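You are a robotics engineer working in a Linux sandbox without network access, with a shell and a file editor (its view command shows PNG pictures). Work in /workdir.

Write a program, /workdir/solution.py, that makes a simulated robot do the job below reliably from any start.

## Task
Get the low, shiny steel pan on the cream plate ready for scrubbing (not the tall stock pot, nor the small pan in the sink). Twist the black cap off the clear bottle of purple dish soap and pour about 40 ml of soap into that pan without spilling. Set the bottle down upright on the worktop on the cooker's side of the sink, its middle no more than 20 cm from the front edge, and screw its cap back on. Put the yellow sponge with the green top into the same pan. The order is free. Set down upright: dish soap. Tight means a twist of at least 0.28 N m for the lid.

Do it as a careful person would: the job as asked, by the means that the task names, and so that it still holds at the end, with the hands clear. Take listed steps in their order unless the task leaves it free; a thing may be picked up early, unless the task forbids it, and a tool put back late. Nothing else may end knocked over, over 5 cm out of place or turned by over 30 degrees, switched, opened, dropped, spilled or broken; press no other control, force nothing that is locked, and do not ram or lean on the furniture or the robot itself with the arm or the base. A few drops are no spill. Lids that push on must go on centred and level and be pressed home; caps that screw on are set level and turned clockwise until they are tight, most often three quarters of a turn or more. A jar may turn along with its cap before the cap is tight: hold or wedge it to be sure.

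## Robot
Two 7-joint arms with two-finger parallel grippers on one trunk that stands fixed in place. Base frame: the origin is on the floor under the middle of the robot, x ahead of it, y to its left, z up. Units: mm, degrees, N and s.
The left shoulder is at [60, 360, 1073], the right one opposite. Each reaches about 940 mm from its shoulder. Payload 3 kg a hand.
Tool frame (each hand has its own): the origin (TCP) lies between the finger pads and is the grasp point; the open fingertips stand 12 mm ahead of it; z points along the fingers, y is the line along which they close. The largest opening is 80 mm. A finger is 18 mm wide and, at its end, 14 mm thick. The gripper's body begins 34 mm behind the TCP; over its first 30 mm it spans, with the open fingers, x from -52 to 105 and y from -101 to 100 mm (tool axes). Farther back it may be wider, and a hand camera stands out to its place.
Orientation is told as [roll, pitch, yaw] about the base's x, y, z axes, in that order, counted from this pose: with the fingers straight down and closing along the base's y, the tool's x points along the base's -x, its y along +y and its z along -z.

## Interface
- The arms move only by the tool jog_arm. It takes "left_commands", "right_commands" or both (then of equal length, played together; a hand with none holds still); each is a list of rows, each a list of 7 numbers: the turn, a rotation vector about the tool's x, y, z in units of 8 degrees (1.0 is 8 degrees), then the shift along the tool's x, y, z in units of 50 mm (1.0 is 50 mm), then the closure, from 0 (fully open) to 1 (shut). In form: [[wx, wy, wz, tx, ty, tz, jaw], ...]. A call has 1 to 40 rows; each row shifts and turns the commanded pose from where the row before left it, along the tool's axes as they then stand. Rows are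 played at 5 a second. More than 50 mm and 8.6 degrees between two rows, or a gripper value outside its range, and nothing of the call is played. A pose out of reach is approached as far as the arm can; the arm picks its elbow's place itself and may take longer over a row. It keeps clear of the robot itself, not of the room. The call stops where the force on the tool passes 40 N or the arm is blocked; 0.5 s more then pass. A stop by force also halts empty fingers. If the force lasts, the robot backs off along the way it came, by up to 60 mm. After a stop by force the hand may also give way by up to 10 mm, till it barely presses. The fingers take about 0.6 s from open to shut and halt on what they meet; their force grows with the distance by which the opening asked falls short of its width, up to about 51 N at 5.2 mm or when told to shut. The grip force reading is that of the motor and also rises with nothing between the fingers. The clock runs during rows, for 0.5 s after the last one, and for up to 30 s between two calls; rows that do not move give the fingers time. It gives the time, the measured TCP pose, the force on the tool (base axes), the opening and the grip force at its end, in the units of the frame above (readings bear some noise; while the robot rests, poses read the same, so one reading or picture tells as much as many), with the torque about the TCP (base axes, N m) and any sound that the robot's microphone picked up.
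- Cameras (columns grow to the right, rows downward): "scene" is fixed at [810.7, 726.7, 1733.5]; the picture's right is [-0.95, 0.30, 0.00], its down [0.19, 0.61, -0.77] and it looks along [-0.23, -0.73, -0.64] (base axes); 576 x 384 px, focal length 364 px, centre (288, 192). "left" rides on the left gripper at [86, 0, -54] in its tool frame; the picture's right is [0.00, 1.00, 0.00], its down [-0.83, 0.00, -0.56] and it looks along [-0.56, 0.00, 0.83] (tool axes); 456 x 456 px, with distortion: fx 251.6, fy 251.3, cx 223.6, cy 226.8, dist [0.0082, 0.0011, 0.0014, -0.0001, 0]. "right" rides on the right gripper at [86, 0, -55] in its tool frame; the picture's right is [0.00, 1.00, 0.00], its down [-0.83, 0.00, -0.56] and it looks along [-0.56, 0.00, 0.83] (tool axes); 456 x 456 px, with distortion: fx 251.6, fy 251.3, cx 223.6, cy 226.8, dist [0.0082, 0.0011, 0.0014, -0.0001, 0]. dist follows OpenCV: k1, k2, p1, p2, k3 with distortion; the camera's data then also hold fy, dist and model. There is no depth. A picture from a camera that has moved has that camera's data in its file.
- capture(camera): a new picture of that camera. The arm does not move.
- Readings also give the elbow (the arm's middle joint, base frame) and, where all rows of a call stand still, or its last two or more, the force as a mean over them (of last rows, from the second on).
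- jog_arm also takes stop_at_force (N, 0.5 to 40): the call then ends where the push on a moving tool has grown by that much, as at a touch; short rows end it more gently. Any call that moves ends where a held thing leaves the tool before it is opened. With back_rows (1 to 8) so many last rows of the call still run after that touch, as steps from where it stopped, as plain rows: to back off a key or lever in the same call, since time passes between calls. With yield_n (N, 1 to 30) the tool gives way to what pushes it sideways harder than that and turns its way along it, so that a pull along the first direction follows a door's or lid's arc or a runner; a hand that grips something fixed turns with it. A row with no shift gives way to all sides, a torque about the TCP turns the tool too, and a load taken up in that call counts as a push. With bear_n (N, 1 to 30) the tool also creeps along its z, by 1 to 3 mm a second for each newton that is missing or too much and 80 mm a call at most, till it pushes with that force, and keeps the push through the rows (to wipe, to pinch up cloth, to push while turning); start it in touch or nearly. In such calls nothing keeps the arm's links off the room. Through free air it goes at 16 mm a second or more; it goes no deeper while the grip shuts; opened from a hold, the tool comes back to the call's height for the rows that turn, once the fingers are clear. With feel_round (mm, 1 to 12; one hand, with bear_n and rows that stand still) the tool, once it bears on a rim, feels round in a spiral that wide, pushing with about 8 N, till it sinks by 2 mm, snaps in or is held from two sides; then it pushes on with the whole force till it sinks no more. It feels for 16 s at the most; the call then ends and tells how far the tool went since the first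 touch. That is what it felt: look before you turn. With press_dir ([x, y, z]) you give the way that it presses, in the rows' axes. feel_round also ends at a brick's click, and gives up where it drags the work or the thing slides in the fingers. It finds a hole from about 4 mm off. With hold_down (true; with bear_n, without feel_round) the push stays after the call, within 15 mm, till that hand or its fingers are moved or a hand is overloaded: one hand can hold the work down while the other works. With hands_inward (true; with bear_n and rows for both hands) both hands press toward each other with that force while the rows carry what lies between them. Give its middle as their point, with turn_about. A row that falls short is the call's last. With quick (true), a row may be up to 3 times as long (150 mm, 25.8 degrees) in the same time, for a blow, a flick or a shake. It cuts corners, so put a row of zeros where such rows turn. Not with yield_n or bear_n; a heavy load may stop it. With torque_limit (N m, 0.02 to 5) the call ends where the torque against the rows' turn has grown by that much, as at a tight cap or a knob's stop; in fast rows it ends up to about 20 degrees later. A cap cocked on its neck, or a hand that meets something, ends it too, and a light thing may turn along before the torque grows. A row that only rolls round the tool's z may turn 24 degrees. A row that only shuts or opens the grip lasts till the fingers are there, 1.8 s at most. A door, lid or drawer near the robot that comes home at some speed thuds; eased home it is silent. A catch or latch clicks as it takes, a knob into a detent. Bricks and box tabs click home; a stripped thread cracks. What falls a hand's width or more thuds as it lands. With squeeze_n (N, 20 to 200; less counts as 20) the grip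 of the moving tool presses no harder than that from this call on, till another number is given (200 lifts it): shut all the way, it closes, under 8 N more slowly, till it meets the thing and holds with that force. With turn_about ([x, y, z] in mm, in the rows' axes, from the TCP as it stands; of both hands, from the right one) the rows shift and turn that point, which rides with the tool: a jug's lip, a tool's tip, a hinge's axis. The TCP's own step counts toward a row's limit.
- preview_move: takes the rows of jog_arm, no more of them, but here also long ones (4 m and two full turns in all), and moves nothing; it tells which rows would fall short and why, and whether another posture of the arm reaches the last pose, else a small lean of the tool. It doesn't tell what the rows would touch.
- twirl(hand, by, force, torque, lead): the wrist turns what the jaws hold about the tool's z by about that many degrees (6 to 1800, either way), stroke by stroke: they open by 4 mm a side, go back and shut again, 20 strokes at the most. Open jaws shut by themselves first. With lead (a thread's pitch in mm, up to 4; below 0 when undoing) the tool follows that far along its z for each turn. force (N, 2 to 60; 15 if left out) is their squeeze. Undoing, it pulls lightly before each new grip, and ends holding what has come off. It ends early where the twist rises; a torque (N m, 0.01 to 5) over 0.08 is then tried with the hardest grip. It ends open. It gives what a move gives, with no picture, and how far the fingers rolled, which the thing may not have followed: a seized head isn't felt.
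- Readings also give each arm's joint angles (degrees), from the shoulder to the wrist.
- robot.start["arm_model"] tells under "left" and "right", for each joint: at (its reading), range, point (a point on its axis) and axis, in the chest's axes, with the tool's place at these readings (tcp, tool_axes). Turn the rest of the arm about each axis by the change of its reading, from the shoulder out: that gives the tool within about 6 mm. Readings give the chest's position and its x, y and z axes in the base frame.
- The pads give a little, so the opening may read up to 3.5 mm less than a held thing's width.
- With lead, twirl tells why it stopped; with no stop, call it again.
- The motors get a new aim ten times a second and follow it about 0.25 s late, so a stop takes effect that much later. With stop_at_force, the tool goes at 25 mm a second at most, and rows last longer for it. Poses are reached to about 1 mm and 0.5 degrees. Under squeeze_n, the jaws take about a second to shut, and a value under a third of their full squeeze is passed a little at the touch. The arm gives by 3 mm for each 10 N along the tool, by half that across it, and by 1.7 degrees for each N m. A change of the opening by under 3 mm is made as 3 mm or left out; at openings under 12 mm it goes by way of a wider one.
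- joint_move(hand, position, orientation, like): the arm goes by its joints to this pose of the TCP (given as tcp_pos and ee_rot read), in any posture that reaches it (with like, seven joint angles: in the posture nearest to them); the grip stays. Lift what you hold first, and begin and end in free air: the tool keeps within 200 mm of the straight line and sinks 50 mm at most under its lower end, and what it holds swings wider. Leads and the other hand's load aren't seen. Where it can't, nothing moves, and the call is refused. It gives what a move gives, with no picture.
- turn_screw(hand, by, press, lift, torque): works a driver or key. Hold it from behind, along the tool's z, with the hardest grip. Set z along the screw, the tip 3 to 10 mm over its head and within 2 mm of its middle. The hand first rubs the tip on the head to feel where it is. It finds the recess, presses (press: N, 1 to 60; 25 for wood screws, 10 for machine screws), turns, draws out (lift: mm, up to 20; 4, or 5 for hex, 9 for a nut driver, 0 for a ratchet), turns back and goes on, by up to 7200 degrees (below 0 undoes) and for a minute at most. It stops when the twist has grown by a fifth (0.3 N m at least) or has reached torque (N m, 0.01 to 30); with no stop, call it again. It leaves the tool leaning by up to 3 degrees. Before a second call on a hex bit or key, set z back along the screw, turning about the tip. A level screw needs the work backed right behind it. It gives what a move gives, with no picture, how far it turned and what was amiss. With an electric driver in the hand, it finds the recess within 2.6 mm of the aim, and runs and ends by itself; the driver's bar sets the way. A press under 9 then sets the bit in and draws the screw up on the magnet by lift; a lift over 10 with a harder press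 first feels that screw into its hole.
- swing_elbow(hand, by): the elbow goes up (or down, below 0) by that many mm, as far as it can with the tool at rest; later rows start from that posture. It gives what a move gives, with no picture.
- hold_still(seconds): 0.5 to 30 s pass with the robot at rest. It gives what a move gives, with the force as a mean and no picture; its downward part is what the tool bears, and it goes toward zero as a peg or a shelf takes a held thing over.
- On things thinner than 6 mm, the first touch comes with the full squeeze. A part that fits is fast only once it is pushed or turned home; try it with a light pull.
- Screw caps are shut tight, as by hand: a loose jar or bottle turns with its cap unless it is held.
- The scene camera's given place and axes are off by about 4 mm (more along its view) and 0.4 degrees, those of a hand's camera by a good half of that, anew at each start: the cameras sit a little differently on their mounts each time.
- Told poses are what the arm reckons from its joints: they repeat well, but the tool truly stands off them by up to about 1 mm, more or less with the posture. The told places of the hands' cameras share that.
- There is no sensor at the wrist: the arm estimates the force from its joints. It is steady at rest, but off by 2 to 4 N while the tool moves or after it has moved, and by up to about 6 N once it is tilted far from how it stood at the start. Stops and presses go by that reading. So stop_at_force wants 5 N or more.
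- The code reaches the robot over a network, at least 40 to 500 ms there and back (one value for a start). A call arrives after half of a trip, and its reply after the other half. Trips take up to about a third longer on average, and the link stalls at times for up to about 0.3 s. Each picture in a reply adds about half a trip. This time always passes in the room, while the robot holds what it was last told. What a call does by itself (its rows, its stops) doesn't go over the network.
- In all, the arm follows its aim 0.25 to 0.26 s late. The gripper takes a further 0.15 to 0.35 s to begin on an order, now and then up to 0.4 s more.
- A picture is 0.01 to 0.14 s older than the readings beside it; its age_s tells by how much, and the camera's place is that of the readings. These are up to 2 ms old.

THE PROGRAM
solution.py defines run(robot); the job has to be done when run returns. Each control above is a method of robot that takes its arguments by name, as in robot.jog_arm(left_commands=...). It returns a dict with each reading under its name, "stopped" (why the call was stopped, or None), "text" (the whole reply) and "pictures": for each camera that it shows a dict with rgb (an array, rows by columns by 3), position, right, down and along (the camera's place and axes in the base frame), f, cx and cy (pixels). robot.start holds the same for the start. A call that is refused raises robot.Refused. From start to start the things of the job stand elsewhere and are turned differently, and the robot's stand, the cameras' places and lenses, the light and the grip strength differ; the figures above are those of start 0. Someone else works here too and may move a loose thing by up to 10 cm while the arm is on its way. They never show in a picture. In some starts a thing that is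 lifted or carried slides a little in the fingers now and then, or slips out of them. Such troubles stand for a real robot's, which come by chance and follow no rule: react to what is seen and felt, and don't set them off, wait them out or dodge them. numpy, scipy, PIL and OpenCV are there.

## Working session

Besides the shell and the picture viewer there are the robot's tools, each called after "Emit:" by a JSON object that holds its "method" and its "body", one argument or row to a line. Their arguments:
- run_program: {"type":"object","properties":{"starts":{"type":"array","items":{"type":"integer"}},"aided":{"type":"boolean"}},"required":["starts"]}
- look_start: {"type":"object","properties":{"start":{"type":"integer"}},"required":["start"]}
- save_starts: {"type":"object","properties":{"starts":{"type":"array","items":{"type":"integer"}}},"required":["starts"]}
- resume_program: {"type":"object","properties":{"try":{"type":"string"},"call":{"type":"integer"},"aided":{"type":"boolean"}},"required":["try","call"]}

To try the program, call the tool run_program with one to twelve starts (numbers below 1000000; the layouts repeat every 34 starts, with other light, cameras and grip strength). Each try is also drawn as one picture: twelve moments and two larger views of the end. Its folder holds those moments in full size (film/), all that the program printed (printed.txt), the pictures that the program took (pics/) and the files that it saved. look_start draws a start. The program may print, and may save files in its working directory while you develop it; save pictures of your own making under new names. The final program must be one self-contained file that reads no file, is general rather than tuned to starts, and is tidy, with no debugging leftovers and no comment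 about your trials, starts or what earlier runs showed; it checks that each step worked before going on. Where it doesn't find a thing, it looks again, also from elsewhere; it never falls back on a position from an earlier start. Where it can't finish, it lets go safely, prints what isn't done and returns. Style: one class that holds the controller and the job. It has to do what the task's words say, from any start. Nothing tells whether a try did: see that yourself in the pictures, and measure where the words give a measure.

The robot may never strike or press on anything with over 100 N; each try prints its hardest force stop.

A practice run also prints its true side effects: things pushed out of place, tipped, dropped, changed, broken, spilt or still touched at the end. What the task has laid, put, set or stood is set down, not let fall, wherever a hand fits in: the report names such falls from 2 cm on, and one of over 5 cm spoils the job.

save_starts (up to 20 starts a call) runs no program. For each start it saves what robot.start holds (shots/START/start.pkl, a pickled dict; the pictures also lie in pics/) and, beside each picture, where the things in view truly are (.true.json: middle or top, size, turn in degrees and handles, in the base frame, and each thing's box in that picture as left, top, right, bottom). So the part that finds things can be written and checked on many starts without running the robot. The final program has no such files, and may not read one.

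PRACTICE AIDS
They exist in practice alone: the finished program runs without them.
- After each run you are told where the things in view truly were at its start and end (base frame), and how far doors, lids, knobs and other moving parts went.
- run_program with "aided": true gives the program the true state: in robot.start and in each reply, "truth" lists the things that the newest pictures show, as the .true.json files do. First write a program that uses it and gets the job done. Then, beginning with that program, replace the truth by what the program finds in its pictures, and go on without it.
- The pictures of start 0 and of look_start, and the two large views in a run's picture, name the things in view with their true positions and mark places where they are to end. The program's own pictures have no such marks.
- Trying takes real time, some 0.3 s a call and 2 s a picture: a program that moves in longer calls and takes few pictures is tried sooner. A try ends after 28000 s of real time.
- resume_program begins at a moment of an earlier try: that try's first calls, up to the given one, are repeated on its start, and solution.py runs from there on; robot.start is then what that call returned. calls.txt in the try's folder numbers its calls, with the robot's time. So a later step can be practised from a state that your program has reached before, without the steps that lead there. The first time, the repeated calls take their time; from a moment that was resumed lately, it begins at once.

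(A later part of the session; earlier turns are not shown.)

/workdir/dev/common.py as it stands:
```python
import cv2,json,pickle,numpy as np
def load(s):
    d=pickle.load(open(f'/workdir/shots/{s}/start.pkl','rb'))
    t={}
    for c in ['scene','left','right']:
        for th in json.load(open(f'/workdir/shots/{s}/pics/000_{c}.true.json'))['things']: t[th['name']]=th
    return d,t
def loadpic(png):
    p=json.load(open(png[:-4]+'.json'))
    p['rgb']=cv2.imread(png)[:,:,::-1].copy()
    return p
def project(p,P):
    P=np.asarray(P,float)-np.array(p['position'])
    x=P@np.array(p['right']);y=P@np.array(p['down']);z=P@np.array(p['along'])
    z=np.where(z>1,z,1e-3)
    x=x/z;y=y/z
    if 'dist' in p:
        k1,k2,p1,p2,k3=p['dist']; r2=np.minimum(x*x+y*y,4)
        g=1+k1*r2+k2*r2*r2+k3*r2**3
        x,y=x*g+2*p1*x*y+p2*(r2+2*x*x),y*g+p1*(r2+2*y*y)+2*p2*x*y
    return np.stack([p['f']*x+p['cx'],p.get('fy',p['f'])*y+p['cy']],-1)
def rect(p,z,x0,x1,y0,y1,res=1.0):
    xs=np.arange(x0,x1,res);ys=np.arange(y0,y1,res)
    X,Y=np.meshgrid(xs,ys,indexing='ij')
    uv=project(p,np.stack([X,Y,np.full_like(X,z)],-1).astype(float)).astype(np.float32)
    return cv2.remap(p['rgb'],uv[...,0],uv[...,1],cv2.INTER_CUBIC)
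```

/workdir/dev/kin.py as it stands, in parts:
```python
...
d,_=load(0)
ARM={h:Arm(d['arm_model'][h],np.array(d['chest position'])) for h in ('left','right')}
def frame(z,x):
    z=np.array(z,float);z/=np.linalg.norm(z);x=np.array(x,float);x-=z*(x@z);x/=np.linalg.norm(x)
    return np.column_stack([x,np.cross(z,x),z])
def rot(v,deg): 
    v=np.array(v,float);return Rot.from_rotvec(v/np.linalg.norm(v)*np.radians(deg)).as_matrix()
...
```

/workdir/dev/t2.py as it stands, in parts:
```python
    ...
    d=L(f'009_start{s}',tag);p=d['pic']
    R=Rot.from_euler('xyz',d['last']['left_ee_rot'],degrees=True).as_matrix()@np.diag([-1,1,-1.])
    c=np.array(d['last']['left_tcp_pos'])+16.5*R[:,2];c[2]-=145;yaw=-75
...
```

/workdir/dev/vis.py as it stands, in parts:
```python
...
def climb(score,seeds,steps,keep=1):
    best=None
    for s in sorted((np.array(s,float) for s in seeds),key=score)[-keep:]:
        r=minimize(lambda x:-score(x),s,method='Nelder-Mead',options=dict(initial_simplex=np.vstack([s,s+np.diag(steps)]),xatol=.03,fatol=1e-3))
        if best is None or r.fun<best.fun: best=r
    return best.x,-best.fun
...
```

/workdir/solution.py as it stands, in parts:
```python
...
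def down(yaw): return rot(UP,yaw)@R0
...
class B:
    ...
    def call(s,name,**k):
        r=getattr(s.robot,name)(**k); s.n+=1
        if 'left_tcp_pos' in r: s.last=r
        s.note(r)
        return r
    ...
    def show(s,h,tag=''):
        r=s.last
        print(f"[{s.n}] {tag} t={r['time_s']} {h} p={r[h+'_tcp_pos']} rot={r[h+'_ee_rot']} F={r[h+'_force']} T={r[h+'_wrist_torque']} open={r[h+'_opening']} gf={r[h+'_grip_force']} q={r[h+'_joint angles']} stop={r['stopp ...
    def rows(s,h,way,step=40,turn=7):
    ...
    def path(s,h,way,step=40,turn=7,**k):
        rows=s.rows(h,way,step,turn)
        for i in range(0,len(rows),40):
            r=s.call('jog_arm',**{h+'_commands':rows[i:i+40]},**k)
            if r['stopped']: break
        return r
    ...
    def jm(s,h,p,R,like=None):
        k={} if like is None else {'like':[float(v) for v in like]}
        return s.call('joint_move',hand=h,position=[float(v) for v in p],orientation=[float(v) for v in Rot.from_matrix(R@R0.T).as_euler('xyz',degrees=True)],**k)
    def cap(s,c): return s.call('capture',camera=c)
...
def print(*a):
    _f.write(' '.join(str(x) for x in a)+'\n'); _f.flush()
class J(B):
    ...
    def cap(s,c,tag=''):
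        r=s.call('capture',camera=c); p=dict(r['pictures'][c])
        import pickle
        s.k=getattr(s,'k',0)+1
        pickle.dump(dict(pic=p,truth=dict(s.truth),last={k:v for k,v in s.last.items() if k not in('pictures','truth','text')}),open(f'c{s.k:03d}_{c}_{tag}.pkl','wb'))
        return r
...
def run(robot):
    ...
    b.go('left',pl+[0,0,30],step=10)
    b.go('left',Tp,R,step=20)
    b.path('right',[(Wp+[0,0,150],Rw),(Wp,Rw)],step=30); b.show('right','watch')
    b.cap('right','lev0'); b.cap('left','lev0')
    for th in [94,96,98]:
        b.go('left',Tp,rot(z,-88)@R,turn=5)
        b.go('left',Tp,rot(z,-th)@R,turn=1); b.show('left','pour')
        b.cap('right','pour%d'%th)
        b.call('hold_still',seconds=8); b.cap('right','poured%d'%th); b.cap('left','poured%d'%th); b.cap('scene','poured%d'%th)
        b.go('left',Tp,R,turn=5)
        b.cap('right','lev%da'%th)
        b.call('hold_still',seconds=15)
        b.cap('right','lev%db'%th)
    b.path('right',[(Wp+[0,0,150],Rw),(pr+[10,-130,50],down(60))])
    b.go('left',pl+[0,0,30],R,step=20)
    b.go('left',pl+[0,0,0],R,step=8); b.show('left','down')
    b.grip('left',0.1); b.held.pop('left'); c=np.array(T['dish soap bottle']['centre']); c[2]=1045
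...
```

View /workdir/dev/m1.png

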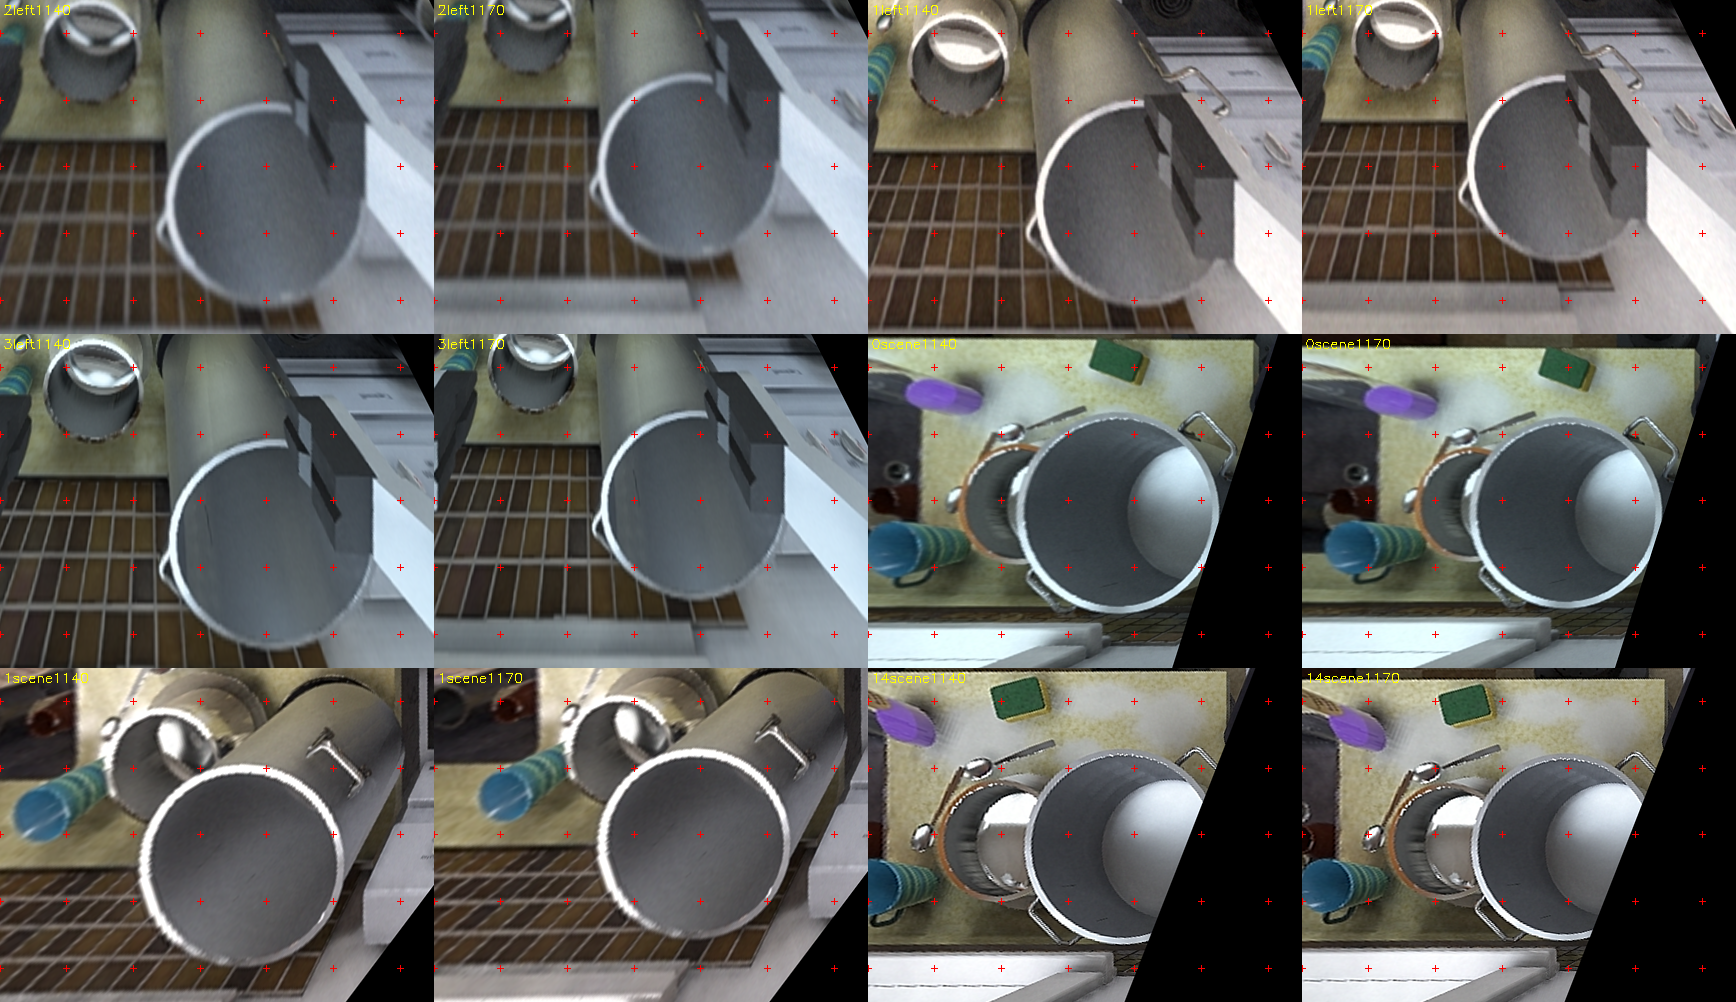

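```bash
cd /workdir/dev; cat > main.py <<'E'
"""Get the steel pan ready for scrubbing: dose dish soap, recap the bottle, lay the sponge in.

The right hand carries the bottle by its cap to a spot beside the sink and works the cap.
The left hand holds the bottle from the side, pours, and at the end fetches the sponge.
Things are found by fitting their outlines to the hand cameras' pictures.
Units are mm, degrees, N, s and ml, in the base frame.
"""
import warnings

import cv2
import numpy as np
from scipy.ndimage import gaussian_filter1d, map_coordinates
from scipy.optimize import minimize
from scipy.spatial.transform import Rotation

UP = np.array([0.0, 0.0, 1.0])
FINGERS_DOWN = np.diag([-1.0, 1.0, -1.0])
ROLL_SENSE = {"left": -1, "right": 1}       # how a roll about the tool's z turns the last joint
LEFT_SHOULDER = np.array([60.0, 360.0, 0.0])

WORKTOP = 900.0
SEARCH_AREA = (330, 1100, -560, 640)        # x from, x to, y from, y to
PAN_FLOOR, PAN_RIM = WORKTOP + 18, WORKTOP + 101
PAN_RADIUS = 99.0

BOTTLE_HALF_AXES = (48.7, 29.6)             # of the oval cavity
BOTTLE_WIDTH = 59.0                         # as the jaws read it
COLLAR, CAP_MIDDLE, MOUTH = 270.0, 289.0, 303.0     # heights above the bottle's foot
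CAP_RADIUS = 17.0
BOTTLE_YAW = -75.0                          # of its long axis, which the left hand comes along
CAP_YAW = BOTTLE_YAW + 90
GRIP_HEIGHT, GRIP_SETBACK = 148.0, 17.0     # left TCP above the foot and short of the axis
THREAD_LEAD, CAP_TORQUE = 4.0, 0.42

DOSE = 40.0
ML_PER_MM = np.pi * BOTTLE_HALF_AXES[0] * BOTTLE_HALF_AXES[1] / 1000
PUDDLE_DEPTH = 3.1                          # the soap spreads on steel at this thickness
BRIM_LEVELS, BRIM_TILTS = (24, 41, 51.5, 75), (98, 96, 94, 90)  # tilt at which a fill runs out


def heading(yaw):
    return np.array([np.cos(np.radians(yaw)), np.sin(np.radians(yaw)), 0.0])


def turn(axis, angle):
    return Rotation.from_rotvec(np.multiply(axis, angle), degrees=True).as_matrix()


def hand_axes(yaw, lean=0.0, roll=0.0):
    """Fingers down and leaning toward the heading yaw, the camera on the other side; then rolled."""
    return turn(UP, yaw) @ turn([0, 1, 0], -lean) @ FINGERS_DOWN @ turn(UP, roll)


def wrap(angle, period=360):
    return (angle + period / 2) % period - period / 2


def at_height(point, z):
    return np.array([point[0], point[1], z], float)


def oval(centre, a, b=None, yaw=0.0):
    t = np.linspace(0, 2 * np.pi, 40, endpoint=False)[:, None]
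    return centre + a * np.cos(t) * heading(yaw) + (b or a) * np.sin(t) * heading(yaw + 90)


def project(pic, points):
    rays = np.asarray(points, float) - pic["position"]
    depth = np.maximum(rays @ pic["along"], 1e-3)
    x, y = rays @ pic["right"] / depth, rays @ pic["down"] / depth
    k1, k2, p1, p2, k3 = pic.get("dist", (0, 0, 0, 0, 0))
    r2 = np.minimum(x * x + y * y, 4)
    gain = 1 + r2 * (k1 + r2 * (k2 + r2 * k3))
    u = x * gain + 2 * p1 * x * y + p2 * (r2 + 2 * x * x)
    v = y * gain + 2 * p2 * x * y + p1 * (r2 + 2 * y * y)
    return np.stack([pic["f"] * u + pic["cx"], pic.get("fy", pic["f"]) * v + pic["cy"]], -1)


def sample(image, pixels):
    return map_coordinates(image, [pixels[..., 1], pixels[..., 0]], order=1, mode="nearest")


def plan_view(pic, channel, z, area, step=2.0):
    """A channel redrawn on the level plane at height z, where it is in view, and the grid."""
    x, y = np.meshgrid(np.arange(*area[:2], step), np.arange(*area[2:], step), indexing="ij")
    pixels = project(pic, np.dstack([x, y, np.full_like(x, z)]))
    seen = ((pixels > 1) & (pixels < np.array(pic[channel].shape[::-1]) - 2)).all(-1)
    return sample(pic[channel], pixels), seen, x, y


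def square(centre, half):
    return centre[0] - half, centre[0] + half, centre[1] - half, centre[1] + half


def outline(pic, points, count=90):
    """Evenly spaced pixels, with outward normals, round the picture of a convex body."""
    hull = cv2.convexHull(project(pic, points).astype(np.float32))[:, 0].astype(float)
    edges = np.roll(hull, -1, 0) - hull
    lengths = np.hypot(*edges.T) + 1e-9
    ends = np.cumsum(lengths)
    marks = (np.arange(count) + 0.5) / count * ends[-1]
    i = np.searchsorted(ends, marks)
    along = edges[i] / lengths[i, None]
    return hull[i] + along * (marks - ends[i] + lengths[i])[:, None], along[:, ::-1] * [1, -1]


def contrast(image, pixels, normals, scale, reach=1.0):
    """How much higher the image is just inside an outline than outside, from -1 to 1."""
    rise = sample(image, pixels - reach * normals) - sample(image, pixels + reach * normals)
    return np.tanh(rise / scale)


def climb(score, seeds, steps, keep=3):
    """The highest score reached from the best few seeds: (parameters, score)."""
    fits = [minimize(lambda x: -score(x), seed, method="Nelder-Mead",
                     options={"initial_simplex": np.vstack([seed, seed + np.diag(steps)]),
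                              "xatol": 0.03, "fatol": 1e-3})
            for seed in sorted(np.array(seeds, float), key=score)[-keep:]]
    best = min(fits, key=lambda fit: fit.fun)
    return best.x, -best.fun


def grid(half, step):
    marks = np.arange(-half, half + step / 2, step)
    return [np.array([x, y]) for x in marks for y in marks]


class SoapJob:
    """The controller of both arms, the finders and the steps of the job."""

    def __init__(self, robot):
        self.robot = robot
        self.state = robot.start
        self.jaw = {"left": 0.0, "right": 0.0}
        self.mount_error = {"left": np.zeros(3), "right": np.zeros(3)}
        self.calibrated = False
        self.pan = self.spot = self.sponge = self.bottle = None
        self.collar_bias = np.zeros(3)
        self.side_axes = np.column_stack([-UP, np.cross(heading(BOTTLE_YAW), -UP), heading(BOTTLE_YAW)])
        self.grip_opening = BOTTLE_WIDTH
        self.to_do = ["set the bottle beside the sink", "take the cap off", "pour the soap",
                      "screw the cap on", "put the sponge in the pan"]

    # ---------------------------------------------------------------- controller

    def call(self, control, **arguments):
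        reply = getattr(self.robot, control)(**arguments)
        if "left_tcp_pos" in reply:
            self.state = reply
        return reply

    def note(self, *words):
        pass

    def pose(self, hand):
        axes = Rotation.from_euler("xyz", self.state[hand + "_ee_rot"], degrees=True).as_matrix()
        return np.array(self.state[hand + "_tcp_pos"], float), axes @ FINGERS_DOWN

    def opening(self, hand):
        return self.state[hand + "_opening"]

    def play(self, hand, rows, **options):
        """Play rows of six numbers with the present grip; returns why it stopped, or None."""
        rows = [[*map(float, row), self.jaw[hand]] for row in rows]
        for first in range(0, len(rows), 40):
            reply = self.call("jog_arm", **{hand + "_commands": rows[first:first + 40]}, **options)
            if reply["stopped"]:
                return reply["stopped"]
        return None

    def move(self, hand, *waypoints, step=35.0, **options):
        """Go straight through (place, axes) waypoints, rolling the way that the wrist has room."""
        place, axes = self.pose(hand)
        wrist, sense = self.state[hand + "_joint angles"][6], ROLL_SENSE[hand]
        rows = []
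        for goal, goal_axes in waypoints:
            normal = np.cross(axes[:, 2], goal_axes[:, 2])
            swing = np.degrees(np.arctan2(np.linalg.norm(normal), axes[:, 2] @ goal_axes[:, 2]))
            normal /= np.linalg.norm(normal) + 1e-12
            rest = (turn(normal, swing) @ axes).T @ goal_axes
            roll = np.degrees(np.arctan2(rest[1, 0], rest[0, 0]))
            roll = sense * (wrap(wrist + sense * roll + 45) - 45 - wrist)
            wrist += sense * roll
            count = int(max(np.linalg.norm(goal - place) / step, np.hypot(swing, roll) / 7.5)) + 1
            start_axes = axes
            for share in np.arange(1, count + 1) / count:
                next_axes = turn(normal, swing * share) @ start_axes @ turn(UP, roll * share)
                twist = Rotation.from_matrix(axes.T @ next_axes).as_rotvec(degrees=True)
                rows.append([*twist / 8, *axes.T @ (goal - place) / count / 50])
                axes = next_axes
            place = goal
        return self.play(hand, rows, **options)

    def reach(self, hand, *waypoints, **options):
        """A move through free air that has to arrive."""
        stopped = self.move(hand, *waypoints, **options)
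        if np.linalg.norm(self.pose(hand)[0] - waypoints[-1][0]) > 10:
            raise RuntimeError(f"the {hand} hand did not arrive ({stopped or 'out of reach'})")

    def shift(self, hand, offset, **options):
        place, axes = self.pose(hand)
        return self.move(hand, (place + offset, axes), **options)

    def change_posture(self, hand, place, axes, like):
        with warnings.catch_warnings():
            warnings.simplefilter("ignore")     # Euler angles of a level hand are not unique
            angles = Rotation.from_matrix(axes @ FINGERS_DOWN).as_euler("xyz", degrees=True)
        self.call("joint_move", hand=hand, position=place.tolist(), orientation=angles.tolist(),
                  like=[float(angle) for angle in like])

    def grip(self, hand, closure, **options):
        self.jaw[hand] = float(closure)
        self.play(hand, [[0] * 6], **options)
        return self.opening(hand)

    def look(self, hand):
        return self.develop(hand, self.call("capture", camera=hand)["pictures"][hand])

    def develop(self, hand, raw):
        """A picture with its colour channels, and its camera's place put right."""
        pic = dict(raw, **{key: np.array(raw[key], float) for key in ("position", "right", "down", "along")})
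        pic["position"] -= self.pose(hand)[1] @ self.mount_error[hand]
        red, green, blue = cv2.split(cv2.GaussianBlur(np.float32(raw["rgb"]), (0, 0), 0.7))
        grey = (red + green + blue) / 3
        pic["light"] = np.log(grey + 12)
        pic["purple"] = (0.3 * red + 0.7 * blue - green) / (grey + 60)
        pic["green"] = (green - np.maximum(red, blue)) / (grey + 20)
        pic["yellow"] = (np.minimum(red, green) - blue) / (grey + 20)
        return pic

    def search(self, name, finder, pics, hand):
        """Run a finder on the given pictures, then on new ones from several places."""
        side = 1 if hand == "left" else -1
        places = [(470, 190, 0), (540, 250, -25), (420, 120, 20), (500, 330, -45)]
        found = finder(pics)
        while found is None and places:
            x, y, yaw = places.pop(0)
            place, axes = self.pose(hand)
            self.move(hand, (at_height(place, max(place[2], 1300)), axes),
                      (np.array([x, side * y, 1360.0]), hand_axes(side * yaw)))
            found = finder([self.look(hand)])
        if found is None:
            raise RuntimeError(f"the {name} is nowhere to be seen")
        return found

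    # ---------------------------------------------------------------- finders

    def find_pan(self, pics, area=SEARCH_AREA):
        """The pan's axis, from the one circle of its rim's size at its rim's height."""
        dx, dy = np.meshgrid(*[np.arange(-120.0, 121, 2)] * 2, indexing="ij")
        radius = np.hypot(dx, dy) + 1e-6
        rim = np.exp(-(radius - PAN_RADIUS) ** 2 / 8) - 0.6 * np.exp(-(radius - PAN_RADIUS - 10) ** 2 / 8)
        rim /= np.maximum(rim, 0).sum() * len(pics)
        votes = 0
        for pic in pics:
            light, seen, x, y = plan_view(pic, "light", PAN_RIM, area)
            slopes = np.gradient(light)
            weight = seen / (np.hypot(*slopes) + 0.06)
            for slope, outward in zip(slopes, (dx / radius, dy / radius)):
                votes = votes + cv2.filter2D(slope * weight, -1, rim * outward, borderType=cv2.BORDER_CONSTANT)
        best = np.unravel_index(votes.argmax(), votes.shape)
        self.note("pan", x[best], y[best], votes[best])
        return np.array([x[best], y[best], PAN_FLOOR]) if votes[best] > 0.26 else None

    def find_spot(self, pics):
        """Where the bottle is to stand, from the worktop's front edge and the sink's near side."""
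        def edge(area, axis):
            total = weight = 0
            for pic in pics:
                light, seen, _, _ = plan_view(pic, "light", WORKTOP, area)
                total = total + (np.clip(np.gradient(light, axis=axis), -0.15, 0.15) * seen).sum(1 - axis)
                weight = weight + seen.sum(1 - axis)
            profile = gaussian_filter1d(total / (weight + 30), 2)
            return area[2 * axis] + 2 * profile.argmax(), profile.max()

        x, y, _ = self.pan
        front, front_strength = edge((x - 520, x - 150, y - 500, y + 300), 0)
        sink, sink_strength = edge((front + 120, front + 400, y - 600, y - 170), 1)
        self.note("edges", front, front_strength, sink, sink_strength)
        if min(front_strength, sink_strength) < 0.045:
            return None
        return np.array([front + 95, sink + 85, WORKTOP])

    @staticmethod
    def soap_outlines(pic, foot, yaw, level):
        """The outlines of all the soap in the upright bottle and of its surface."""
        floor = foot + 4 * UP
        surface = oval(floor + np.clip(level, 10, 100) * UP, *BOTTLE_HALF_AXES, yaw)
        bottom = oval(floor, *np.multiply(BOTTLE_HALF_AXES, 0.965), yaw)
        return outline(pic, np.vstack([surface, bottom])), outline(pic, surface)

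    def find_soap(self, pics, area=SEARCH_AREA, peaks=3):
        """The bottle's foot and yaw, from the purple soap in it."""
        def score(fit):
            total = 0
            for pic in pics:
                whole, surface = self.soap_outlines(pic, at_height(fit, WORKTOP), *fit[2:])
                total += contrast(pic["purple"], *whole, 0.1).mean()
                total += np.abs(contrast(pic["purple"], *surface, 0.1)).mean() / 2
            return total / len(pics) / 1.5

        blobs, seeds = 0, []
        for pic in pics:
            purple, seen, x, y = plan_view(pic, "purple", WORKTOP + 30, area, 4.0)
            blobs = blobs + seen * (cv2.GaussianBlur(purple, (0, 0), 4) - cv2.GaussianBlur(purple, (0, 0), 14))
        for _ in range(peaks):
            peak = np.unravel_index(blobs.argmax(), blobs.shape)
            seeds += [[x[peak] + dx, y[peak] + dy, yaw, 50] for dx, dy in grid(24, 8) for yaw in range(0, 180, 30)]
            blobs[np.hypot(x - x[peak], y - y[peak]) < 70] = -1
        fit, quality = climb(score, seeds, [3, 3, 8, 4], keep=8)
        self.note("soap", fit, quality)
        return (at_height(fit, WORKTOP), fit[2]) if quality > 0.33 else None

    def find_level(self, pic, foot):
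        """The depth of the soap in the standing bottle, from a low side view."""
        def score(fit):
            whole, surface = self.soap_outlines(pic, foot + fit[0] * pic["right"] + fit[1] * UP, BOTTLE_YAW, fit[2])
            near = surface[1][:, 1] < -0.5
            return (contrast(pic["purple"], *whole, 0.4).mean()
                    + contrast(pic["light"], *surface, 0.4)[near].mean() / 2)

        seeds = [[*offset, level] for offset in grid(6, 3) for level in range(16, 80, 2)]
        fit, quality = climb(score, seeds, [1, 1, 1], keep=5)
        self.note("level", fit, quality)
        return fit[2] if quality > 0.25 else None

    @staticmethod
    def cap_score(pic, middle, axes=np.eye(3)):
        """How well a black cylinder with a sheen on its top fits there."""
        rim = oval(np.zeros(3), CAP_RADIUS)
        top, bottom = middle + (rim + 16.5 * UP) @ axes.T, middle + (rim - 17 * UP) @ axes.T
        top_pixel, bottom_pixel = project(pic, [top.mean(0), bottom.mean(0)])
        downward = (bottom_pixel - top_pixel) / np.linalg.norm(bottom_pixel - top_pixel)
        whole, face = outline(pic, np.vstack([top, bottom])), outline(pic, top, 50)
        outer = contrast(pic["light"], *whole, 0.4, 1.3)
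        wall = (whole[0] - top_pixel) @ downward > 0
        inner = contrast(pic["light"], *face, 0.4, 1.3)[face[1] @ downward > 0.2]
        return (inner.mean() - outer[wall].mean() + np.abs(outer[~wall]).mean() / 2) / 2.5

    def find_cap(self, pic, foot):
        """The middle of the cap on a bottle that stands about there."""
        seeds = [foot + [*offset, CAP_MIDDLE + dz] for offset in grid(24, 2) for dz in (-3, 3)]
        middle, quality = climb(lambda fit: self.cap_score(pic, fit), seeds, [1, 1, 2], keep=6)
        self.note("cap", middle, quality)
        return middle if quality > 0.45 and abs(middle[2] - WORKTOP - CAP_MIDDLE) < 12 else None

    def find_held_cap(self, pic):
        """The cap's offset from the right TCP in the tool's axes, and its pitch between the pads."""
        place, axes = self.pose("right")
        seeds = [[x, 0, z, pitch] for x, z in grid(12, 3) for pitch in range(-20, 21, 10)]
        fit, quality = climb(lambda f: self.cap_score(pic, place + axes @ f[:3], axes @ turn([0, 1, 0], 180 + f[3])),
                             seeds, [1, 1, 1, 2], keep=5)
        self.note("held cap", fit, quality)
        return (fit[:3], fit[3]) if quality > 0.45 else None

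    def find_collar(self, pic, foot):
        """The foot of the open bottle, from the dark ring under its neck."""
        def score(xy):
            pixels, normals = outline(pic, oval(at_height(xy, WORKTOP + COLLAR), 15.0))
            sides = np.minimum(*[sample(pic["light"], pixels + reach * normals) for reach in (-4, 4)])
            return np.tanh((sides - sample(pic["light"], pixels)) / 0.4).mean()

        xy, quality = climb(score, [foot[:2] + offset for offset in grid(27, 1.5)], [1, 1])
        self.note("collar", xy, quality)
        return at_height(xy, WORKTOP) - self.collar_bias if quality > 0.35 else None

    def find_sponge(self, pics, area=SEARCH_AREA):
        """The middle of the sponge's top and the yaw of its long side."""
        found = []
        for pic in pics:
            green, seen, x, y = plan_view(pic, "green", WORKTOP + 30, area)
            count, labels = cv2.connectedComponents(np.uint8((green > 0.15) & seen))
            for label in np.flatnonzero(np.bincount(labels.ravel(), minlength=count)[1:] > 700) + 1:
                cells = np.column_stack([x[labels == label], y[labels == label]])
                middle, (length, width), yaw = cv2.minAreaRect(np.float32(cells))
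                if length < width:
                    length, width, yaw = width, length, yaw + 90
                misfit = abs(length - 90) + abs(width - 60) + abs(4 * len(cells) - 5400) / 100
                found.append((misfit, middle, yaw))
        self.note("sponge", sorted(found)[:2])
        if not found or min(found)[0] > 25:
            return None
        _, middle, yaw = min(found)
        return at_height(middle, WORKTOP + 32), yaw

    def puddle_volume(self, pic):
        """The soap on the pan's floor, from its area."""
        purple, seen, x, y = plan_view(pic, "purple", PAN_FLOOR + 2, square(self.pan, 100), 1.0)
        wet = (purple > 0.25) & seen & (np.hypot(x - self.pan[0], y - self.pan[1]) < 84)
        count, labels = cv2.connectedComponents(np.uint8(wet))
        area = np.bincount(labels.ravel())[1:].max() if count > 1 else 0
        return area * PUDDLE_DEPTH / 1000

    # ---------------------------------------------------------------- the bottle and its cap

    def survey(self):
        pics = [self.develop(hand, self.state["pictures"][hand]) for hand in ("left", "right")]
        self.pan = self.search("pan", self.find_pan, pics, "left")
        self.spot = self.search("worktop's edge", self.find_spot, pics, "right")
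        self.sponge = self.search("sponge", self.find_sponge, pics, "left")
        self.bottle = self.search("bottle", self.find_soap, pics, "right")
        self.reach("left", (np.array([430.0, 280.0, 1330.0]), hand_axes(0)))

    def look_at_cap(self, foot, yaw):
        """Hover just over the cap; returns the picture and the cap's middle, or None for it."""
        hover, axes = foot + (CAP_MIDDLE + 42) * UP, hand_axes(yaw)
        far = np.linalg.norm((hover - self.pose("right")[0])[:2]) > 40
        self.reach("right", *[(hover + 40 * UP, axes)] * int(far), (hover, axes))
        pic = self.look("right")
        return pic, self.find_cap(pic, foot)

    def sight_bottle(self):
        """Find the capped bottle exactly and leave the right hand over it, across its long axis.

        The first sighting is made at two yaws of the hand, which shows how the camera sits."""
        for _ in range(5):
            foot, yaw = self.bottle
            across = CAP_YAW + wrap(yaw - BOTTLE_YAW, 180)
            views = []
            for aside in [0] if self.calibrated else [60 if across < CAP_YAW else -60, 0]:
                pic, cap = self.look_at_cap(foot, across + aside)
                if cap is None:
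                    break
                views.append((self.pose("right")[1], cap))
                foot = at_height(cap, WORKTOP)
            if cap is not None and not self.calibrated:
                matrix = np.vstack([np.hstack([np.eye(3, 2), axes]) for axes, _ in views])
                seen = np.concatenate([middle - (WORKTOP + CAP_MIDDLE) * UP for _, middle in views])
                fit = np.linalg.lstsq(matrix, seen, rcond=None)[0]
                self.note("mount", fit, matrix @ fit - seen)
                self.calibrated = np.linalg.norm(fit[2:]) < 12
                if self.calibrated:
                    foot, self.mount_error["right"] = at_height(fit, WORKTOP), fit[2:]
            soap = self.find_soap([pic], square(foot, 40), 1) if cap is not None else None
            if soap and self.calibrated and np.linalg.norm(soap[0] - foot) < 20:
                self.bottle = foot, soap[1]
                return
            self.shift("right", 90 * UP)
            self.bottle = self.search("bottle", self.find_soap, [self.look("right")], "right")
        raise RuntimeError("the bottle's cap could not be made out")

    def place_bottle(self):
        """Carry the bottle by its cap to its spot and turn it for the left hand."""
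        for _ in range(5):
            self.sight_bottle()
            foot, yaw = self.bottle
            askew = wrap(yaw - BOTTLE_YAW, 180)
            if np.linalg.norm(foot - self.spot) < 15 and abs(askew) < 4:
                return
            axes = hand_axes(CAP_YAW + askew)
            self.move("right", (foot + (CAP_MIDDLE + 42) * UP, axes))
            blocked = self.move("right", (foot + CAP_MIDDLE * UP, axes), step=10, stop_at_force=8)
            if not blocked and abs(self.grip("right", 1) - 2 * CAP_RADIUS) < 4:
                carried = (CAP_MIDDLE + 15) * UP
                if not self.move("right", (foot + carried, axes), (self.spot + carried, hand_axes(CAP_YAW)), step=15):
                    self.move("right", (self.spot + CAP_MIDDLE * UP, hand_axes(CAP_YAW)), step=4, stop_at_force=6)
                place, axes = self.pose("right")
                self.bottle = at_height(place, WORKTOP), np.degrees(np.arctan2(axes[1, 1], axes[0, 1]))
            self.grip("right", 0)
            self.move("right", (at_height(self.pose("right")[0], WORKTOP + CAP_MIDDLE + 42), self.pose("right")[1]))
        raise RuntimeError("the bottle would not stand at its spot")

    def side_pose(self, foot, back=0.0, up=0.0):
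        """The left hand's pose at the bottle's waist, or drawn back and up from it."""
        return foot + (GRIP_HEIGHT + up) * UP - (GRIP_SETBACK + back) * heading(BOTTLE_YAW), self.side_axes

    def clasp(self):
        """Slide the open left hand round the bottle and shut it; tells whether it has it."""
        blocked = self.move("left", self.side_pose(self.bottle[0]), step=8, stop_at_force=8)
        self.grip_opening = self.opening("left") if blocked else self.grip("left", 1)
        return abs(self.grip_opening - BOTTLE_WIDTH) < 2.5

    def hold_bottle(self):
        """Stand the bottle at its spot and take it from the side with the left hand."""
        for _ in range(4):
            self.place_bottle()
            foot = self.bottle[0]
            self.change_posture("left", *self.side_pose(foot, 105, 80), like=[22, 15, 12, 125, 128, 55, -150])
            self.reach("left", self.side_pose(foot, 75, 10), step=25)
            cap = self.find_cap(self.look("right"), foot)
            if cap is not None and np.linalg.norm((cap - foot)[:2]) < 4:
                self.move("left", self.side_pose(foot, 25), step=20)
                if self.clasp():
                    return
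            self.leave_bottle()
        raise RuntimeError("the left hand could not take the bottle")

    def leave_bottle(self):
        self.grip("left", 0)
        place, axes = self.pose("left")
        back = place - 90 * heading(BOTTLE_YAW) + 10 * UP
        self.reach("left", (back, axes), (back - 30 * heading(BOTTLE_YAW) + 110 * UP, axes), step=25)

    def over_neck(self):
        """Hold the cap over the open neck and take a picture."""
        self.reach("right", (self.bottle[0] + (CAP_MIDDLE + 47) * UP, hand_axes(CAP_YAW)))
        return self.look("right")

    def unscrew(self):
        _, cap = self.look_at_cap(self.bottle[0], CAP_YAW)
        if cap is None:
            raise RuntimeError("the cap is not where the held bottle should have it")
        self.bottle = at_height(cap, WORKTOP), BOTTLE_YAW
        self.grip("right", 0.3)
        self.move("right", (self.bottle[0] + (CAP_MIDDLE + 2) * UP, hand_axes(CAP_YAW)), step=10, stop_at_force=8)
        for _ in range(3):
            stopped = self.call("twirl", hand="right", by=-720, lead=-THREAD_LEAD, force=45)["stopped"]
            if "come off" in (stopped or ""):
                break
        else:
            raise RuntimeError("the cap would not come off")
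        self.jaw["right"] = 1.0
        self.shift("right", 36 * UP, step=8)
        collar = self.find_collar(self.over_neck(), self.bottle[0])
        if collar is None or not self.has_cap():
            raise RuntimeError("the cap is not off the neck and in the hand")
        self.collar_bias = collar - self.bottle[0]

    def has_cap(self):
        return self.jaw["right"] == 1 and abs(self.opening("right") - 2 * CAP_RADIUS) < 5

    def sight_neck(self):
        """Look again where the open bottle stands; returns the picture."""
        for aside in (0, 15, -15):
            foot = self.bottle[0] + aside * heading(CAP_YAW)
            self.reach("right", (foot + (CAP_MIDDLE + 47) * UP, hand_axes(CAP_YAW)))
            pic = self.look("right")
            collar = self.find_collar(pic, self.bottle[0])
            if collar is not None:
                self.bottle = collar, BOTTLE_YAW
                return pic
        raise RuntimeError("the bottle's neck could not be made out")

    def screw_on(self):
        """Seat the cap on the neck, turn it tight and see that it has gone all the way down."""
        for attempt in range(4):
            held = self.find_held_cap(self.sight_neck())
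            if held is None or not self.has_cap():
                raise RuntimeError("the cap is no longer in the hand")
            (along, _, deep), pitch = held
            axes = hand_axes(CAP_YAW) @ turn([0, 1, 0], -pitch * (abs(pitch) > 3))
            closed = self.bottle[0] + CAP_MIDDLE * UP - axes @ [along, 0, deep]
            self.move("right", (closed + 40 * UP, axes))
            self.move("right", (closed - 2 * UP, axes), step=3, stop_at_force=6)
            proud = self.pose("right")[0][2] - closed[2]
            self.note("proud", proud)
            if proud < 13:
                break
            self.move("right", (closed + 47 * UP, axes), step=10)
        else:
            raise RuntimeError("the cap would not go onto the neck")
        for _ in range(3):
            stopped = self.call("twirl", hand="right", by=720, lead=THREAD_LEAD, force=30, torque=CAP_TORQUE)["stopped"]
            if "twist" in (stopped or ""):
                break
        self.grip("right", 0)
        self.shift("right", 42 * UP, step=15)
        _, cap = self.look_at_cap(self.bottle[0], CAP_YAW)
        if "twist" not in (stopped or "") or cap is None or cap[2] > WORKTOP + CAP_MIDDLE + 2.5:
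            raise RuntimeError("the cap is not tight")

    # ---------------------------------------------------------------- pouring

    def right_aside(self):
        return self.spot + [20, -160, CAP_MIDDLE + 50], hand_axes(CAP_YAW + 15)

    def measure_level(self):
        """Bring the right camera down beside the standing bottle and read the soap's depth."""
        foot = self.bottle[0]
        view, axes = foot + [-25, -150, 118], hand_axes(75, 45)
        self.reach("right", self.right_aside(), (view + [0, -15, 110], axes), (view, axes))
        level = self.find_level(self.look("right"), foot)
        self.reach("right", (view + [0, -15, 110], axes), self.right_aside())
        return level

    def pour_pose(self, tilt):
        """The left hand's pose that has the mouth over the pan once the bottle lies level."""
        foot = self.pan - (MOUTH - GRIP_HEIGHT + 10) * heading(CAP_YAW)
        place, axes = self.side_pose(at_height(foot, WORKTOP), up=np.interp(tilt, [45, 85], [44, 27]))
        return place, turn(heading(BOTTLE_YAW), -tilt) @ axes

    def pour(self, amount, level):
        """Tip the bottle in small steps until the puddle has grown by that amount."""
        watch, watch_axes = self.pan + [-32, -170, 202], hand_axes(65, 55, 150)
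        way_in = watch + [-70, -60, 90], watch_axes
        foot = self.bottle[0]
        self.move("left", self.side_pose(foot, up=44), step=12)
        self.reach("left", self.pour_pose(0), step=20)
        self.reach("right", way_in, (watch, watch_axes))
        pic = self.look("right")
        self.find_pan([pic], square(self.pan, 240))
        before = poured = self.puddle_volume(pic)
        tilt = np.interp(level, BRIM_LEVELS, BRIM_TILTS)
        self.move("left", *[self.pour_pose(angle) for angle in (45, 85, tilt - 3)])
        self.play("left", [[0, 0, -0.3 / 8, 0, 0, 0]] * 10)
        time = self.state["time_s"]
        for _ in range(40):
            self.call("hold_still", seconds=0.5)
            earlier, poured = poured, self.puddle_volume(self.look("right"))
            flow, time = max(poured - earlier, 0) / (self.state["time_s"] - time), self.state["time_s"]
            missing = before + amount - poured
            self.note("pour", time, tilt, self.state["left_ee_rot"][1], round(poured, 1), round(flow, 2))
            if missing < flow * 1.0 + 0.5 or tilt > 101:
                break
            if flow * 4 < missing:
                step = np.clip((missing - 4 * flow) / 100, 0.1, 0.25)
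                tilt += step
                self.play("left", [[0, 0, -step / 8, 0, 0, 0]])
        self.move("left", self.pour_pose(80))
        self.call("hold_still", seconds=2)
        self.move("left", self.pour_pose(45), self.pour_pose(0))
        poured = self.puddle_volume(self.look("right")) - before
        self.reach("right", way_in, self.right_aside())
        self.reach("left", self.side_pose(foot, up=44), step=20)
        self.move("left", self.side_pose(foot, up=10), step=12)
        self.move("left", self.side_pose(foot, up=-0.5), step=3, stop_at_force=8)
        return poured

    def dose(self):
        first = level = self.measure_level()
        if first is None:
            raise RuntimeError("the soap's level could not be read")
        poured = 0.0
        for _ in range(3):
            puddle = self.pour(DOSE - poured, level)
            self.grip("left", 0.1)
            self.sight_neck()
            level = self.measure_level()
            if not self.clasp():
                raise RuntimeError("the left hand could not take the bottle again")
            poured = (first - level) * ML_PER_MM
            self.note("POURED", poured, puddle)
            if poured > DOSE - 6:
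                break
        print(f"Poured {poured:.0f} ml.")

    # ---------------------------------------------------------------- the sponge

    def sponge_grasp(self):
        """The pose at the end of the sponge that lies away from the bottle."""
        top, yaw = self.sponge
        if heading(yaw) @ (top - self.spot) > 0:
            yaw += 180
        return top - 30 * heading(yaw) - 5 * UP, hand_axes(yaw)

    def pick_sponge(self):
        for _ in range(5):
            place, axes = self.sponge_grasp()
            self.reach("left", (at_height(place, WORKTOP + 170), axes), (place + 65 * UP, axes))
            found = self.find_sponge([self.look("left")])
            if found is None:
                self.shift("left", 170 * UP)
                self.sponge = self.search("sponge", self.find_sponge, [self.look("left")], "left")
                continue
            moved, self.sponge = np.linalg.norm(found[0] - self.sponge[0]), found
            if moved > 15:
                continue
            self.sponge = found
            place, axes = self.sponge_grasp()
            self.move("left", (place + 40 * UP, axes))
            if not self.move("left", (place, axes), step=10, stop_at_force=8):
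                self.grip("left", 1, squeeze_n=20)
                self.shift("left", 40 * UP, step=15)
                self.look("left")
                if self.opening("left") > 10:
                    return
            self.grip("left", 0)
            self.shift("left", 65 * UP)
        raise RuntimeError("the sponge could not be picked up")

    def lay_sponge(self):
        """Lower the sponge into the pan, slanting, since the hand's body is wider than the pan."""
        outward = self.pan - LEFT_SHOULDER
        yaw = np.degrees(np.arctan2(outward[1], outward[0]))
        lean = np.interp(np.linalg.norm(outward[:2]), [870, 915], [27, 35])
        axes = hand_axes(yaw, lean, 180)
        clear = PAN_RIM + 85
        before, inside = at_height(self.pan - 250 * heading(yaw), clear), self.pan - 12 * heading(yaw)
        top = self.sponge[0]
        self.change_posture("left", at_height(top + [0, 60, 0], WORKTOP + 230), hand_axes(-30), like=[15, 0, 10, 120, 0, 60, 0])
        self.pick_sponge()
        place, held_axes = self.pose("left")
        self.reach("left", (at_height(place, clear), held_axes), (before, hand_axes(yaw, 0, 180)), (at_height(inside, clear), axes))
        self.move("left", (at_height(inside, PAN_RIM + 25), axes), step=15)
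        self.move("left", (at_height(inside, PAN_RIM - 18), axes), step=3, stop_at_force=6)
        self.look("left")
        self.grip("left", 0.12)
        self.reach("left", (at_height(inside, clear), axes), step=20)
        self.look("left")
        self.reach("left", (before + 120 * UP, axes))

    # ---------------------------------------------------------------- the job

    def work(self):
        self.survey()
        for step in (self.hold_bottle, self.unscrew, self.dose, self.screw_on):
            step()
            self.to_do.pop(0)
        self.leave_bottle()
        self.reach("right", (self.bottle[0] + [0, 0, CAP_MIDDLE + 90], hand_axes(CAP_YAW)),
                   (self.bottle[0] + [-100, -170, CAP_MIDDLE + 140], hand_axes(CAP_YAW)))
        self.lay_sponge()
        self.to_do.pop(0)


def run(robot):
    job = SoapJob(robot)
    try:
        job.work()
    except (RuntimeError, robot.Refused) as trouble:
        print(f"Stopped: {trouble}. Not done: {', '.join(job.to_do)}.")
E
cat > hook.py <<'E'


# ---- dev only
import re as _re, traceback as _tb
np.set_printoptions(precision=2,suppress=True,linewidth=200)
_log=open('log.txt','w')
def _p(*a): _log.write(' '.join(f'{x:.2f}' if isinstance(x,(float,np.floating)) else str(x) for x in a)+'\n');_log.flush()
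class Dev(SoapJob):
    n=0;k=0;truth={};prev={}
    def note(s,*a): _p('      ',*a)
    def call(s,c,**k):
        import sys
        f=sys._getframe(1)
        while f.f_code.co_name in('play','move','reach','shift','grip','look','change_posture'): f=f.f_back
        r=SoapJob.call(s,c,**k);s.n+=1
        for t in r.get('truth') or []: s.truth[t['name']]=t
        h=k.get('hand') or k.get('camera') or ('right' if 'right_commands' in k else 'left');st=s.state
        heard=_re.findall(r'heard: (.*)',r['text'])
        if c=='capture':
            s.k+=1;_p(f'[{s.n}] {f.f_code.co_name} capture {h} #{s.k}')
            import pickle;pickle.dump(dict(pic=dict(r['pictures'][h]),truth=dict(s.truth),last={a:b for a,b in st.items() if a not in('pictures','truth','text')},mount=s.mount_error[h],pan=s.pan,bottle=s.bottle),open(f'c{s.k:03d}_{h}_{f.f_code.co_name}.pkl','wb'))
        elif c!='hold_still': _p(f"[{s.n}] {f.f_code.co_name} {c} {h[0]} t={st['time_s']} p={st[h+'_tcp_pos']} r={st[h+'_ee_rot']} F={st[h+'_force']} o={st[h+'_opening']} q={np.round(st[h+'_joint angles']).astype(int)}",'!! '+str(r['stopped'])[:80] if r['stopped'] else '','HEARD '+str(heard) if heard else '')
        if c=='twirl': _p('      ',_re.findall(r'(fingers rolled.*|strokes.*)',r['text']))
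        if c=='capture' or r['stopped']:
            for n,t in s.truth.items():
                v=(t.get('centre'),t.get('yaw'),t.get('tilt'))
                if v!=s.prev.get(n): s.prev[n]=v;_p('          truth',n,*v)
        return r
_Job=SoapJob
def run(robot):
    job=Dev(robot)
    try: job.work()
    except Exception as e:
        _p(_tb.format_exc());print('FAILED',repr(e)[:300],job.to_do)
        if hasattr(job,'give_up') and isinstance(e,(RuntimeError,robot.Refused)): job.give_up()
    print('t',job.state['time_s'],'calls',job.n,'pics',job.k)
E
cat > mk.sh <<'E'
#!/bin/sh
cd /workdir/dev; cat main.py hook.py $1 > ../solution.py; python -c "import ast;ast.parse(open('../solution.py').read())"
E
chmod +x mk.sh; ./mk.sh; python - <<'E'
import numpy as np
from main import *
from kin import frame,rot
def hd(y): return heading(y)
def aim(yaw,t): return frame(np.sin(np.radians(t))*hd(yaw)-np.cos(np.radians(t))*UP,hd(yaw)*np.cos(np.radians(t))+UP*np.sin(np.radians(t)))
print(np.abs(aim(65,55)@rot(UP,-30)-hand_axes(65,55,150)).max(), np.abs(aim(-24,30)-hand_axes(-24,30,180)).max())
E
```

```text
1.1102230246251565e-16 2.220446049250313e-16
```

Emit:
{"method": "run_program", "body": {
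  "starts": [1],
  "aided": true
}}

```text
start 1: the program ran to its end; ended at 241 s after 109 calls; force stops 1, the hardest at 40 N; side effects: none; picture: runs/010_start1/film.png
truly, at the start (base frame, mm): dish soap bottle middle [622.0, -126.0, 1051.0], turned 69.0 degrees; steel pan middle [845.0, 87.0, 956.0], turned -90.0 degrees; sink bench top [610.0, 130.0, 900.0], turned -90.0 degrees; sponge middle [563.0, 147.0, 916.0]; lid middle [622.0, -126.0, 1189.0], turned 69.0 degrees
truly, at the end (base frame, mm): dish soap bottle middle [582.0, -135.0, 1051.0], turned 105.0 degrees; steel pan middle [845.0, 87.0, 956.0], turned -90.0 degrees; sink bench top [610.0, 130.0, 900.0], turned -90.0 degrees; sponge middle [804.0, 93.0, 930.0]; lid middle [582.0, -135.0, 1190.0], turned -55.0 degrees; spoon middle [675.0, 40.0, 904.0], turned -70.0 degrees; stock pot middle [860.0, 378.0, 1047.0], turned -46.0 degrees; dinner plate middle [843.0, 84.0, 912.0], turned -90.0 degrees; dinner plate middle [845.0, 352.0, 919.0], turned -90.0 degrees; dinner plate middle [845.0, 352.0, 912.0], turned -90.0 degrees
truly, parts that move: cold tap turns from 0 (shut) to 90 (open) degrees: 0 at the start, 0 to 0 on the way, 0 at the end; tap spout turns from -70 (shut) to 70 (open) degrees: 22 at the start, 22 to 22 on the way, 22 at the end; sink window lock turns from 0 (shut) to 90 (open) degrees: 0 at the start, 0 to 0 on the way, 0 at the end
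Poured 45 ml.
t 240.8 calls 109 pics 27
```

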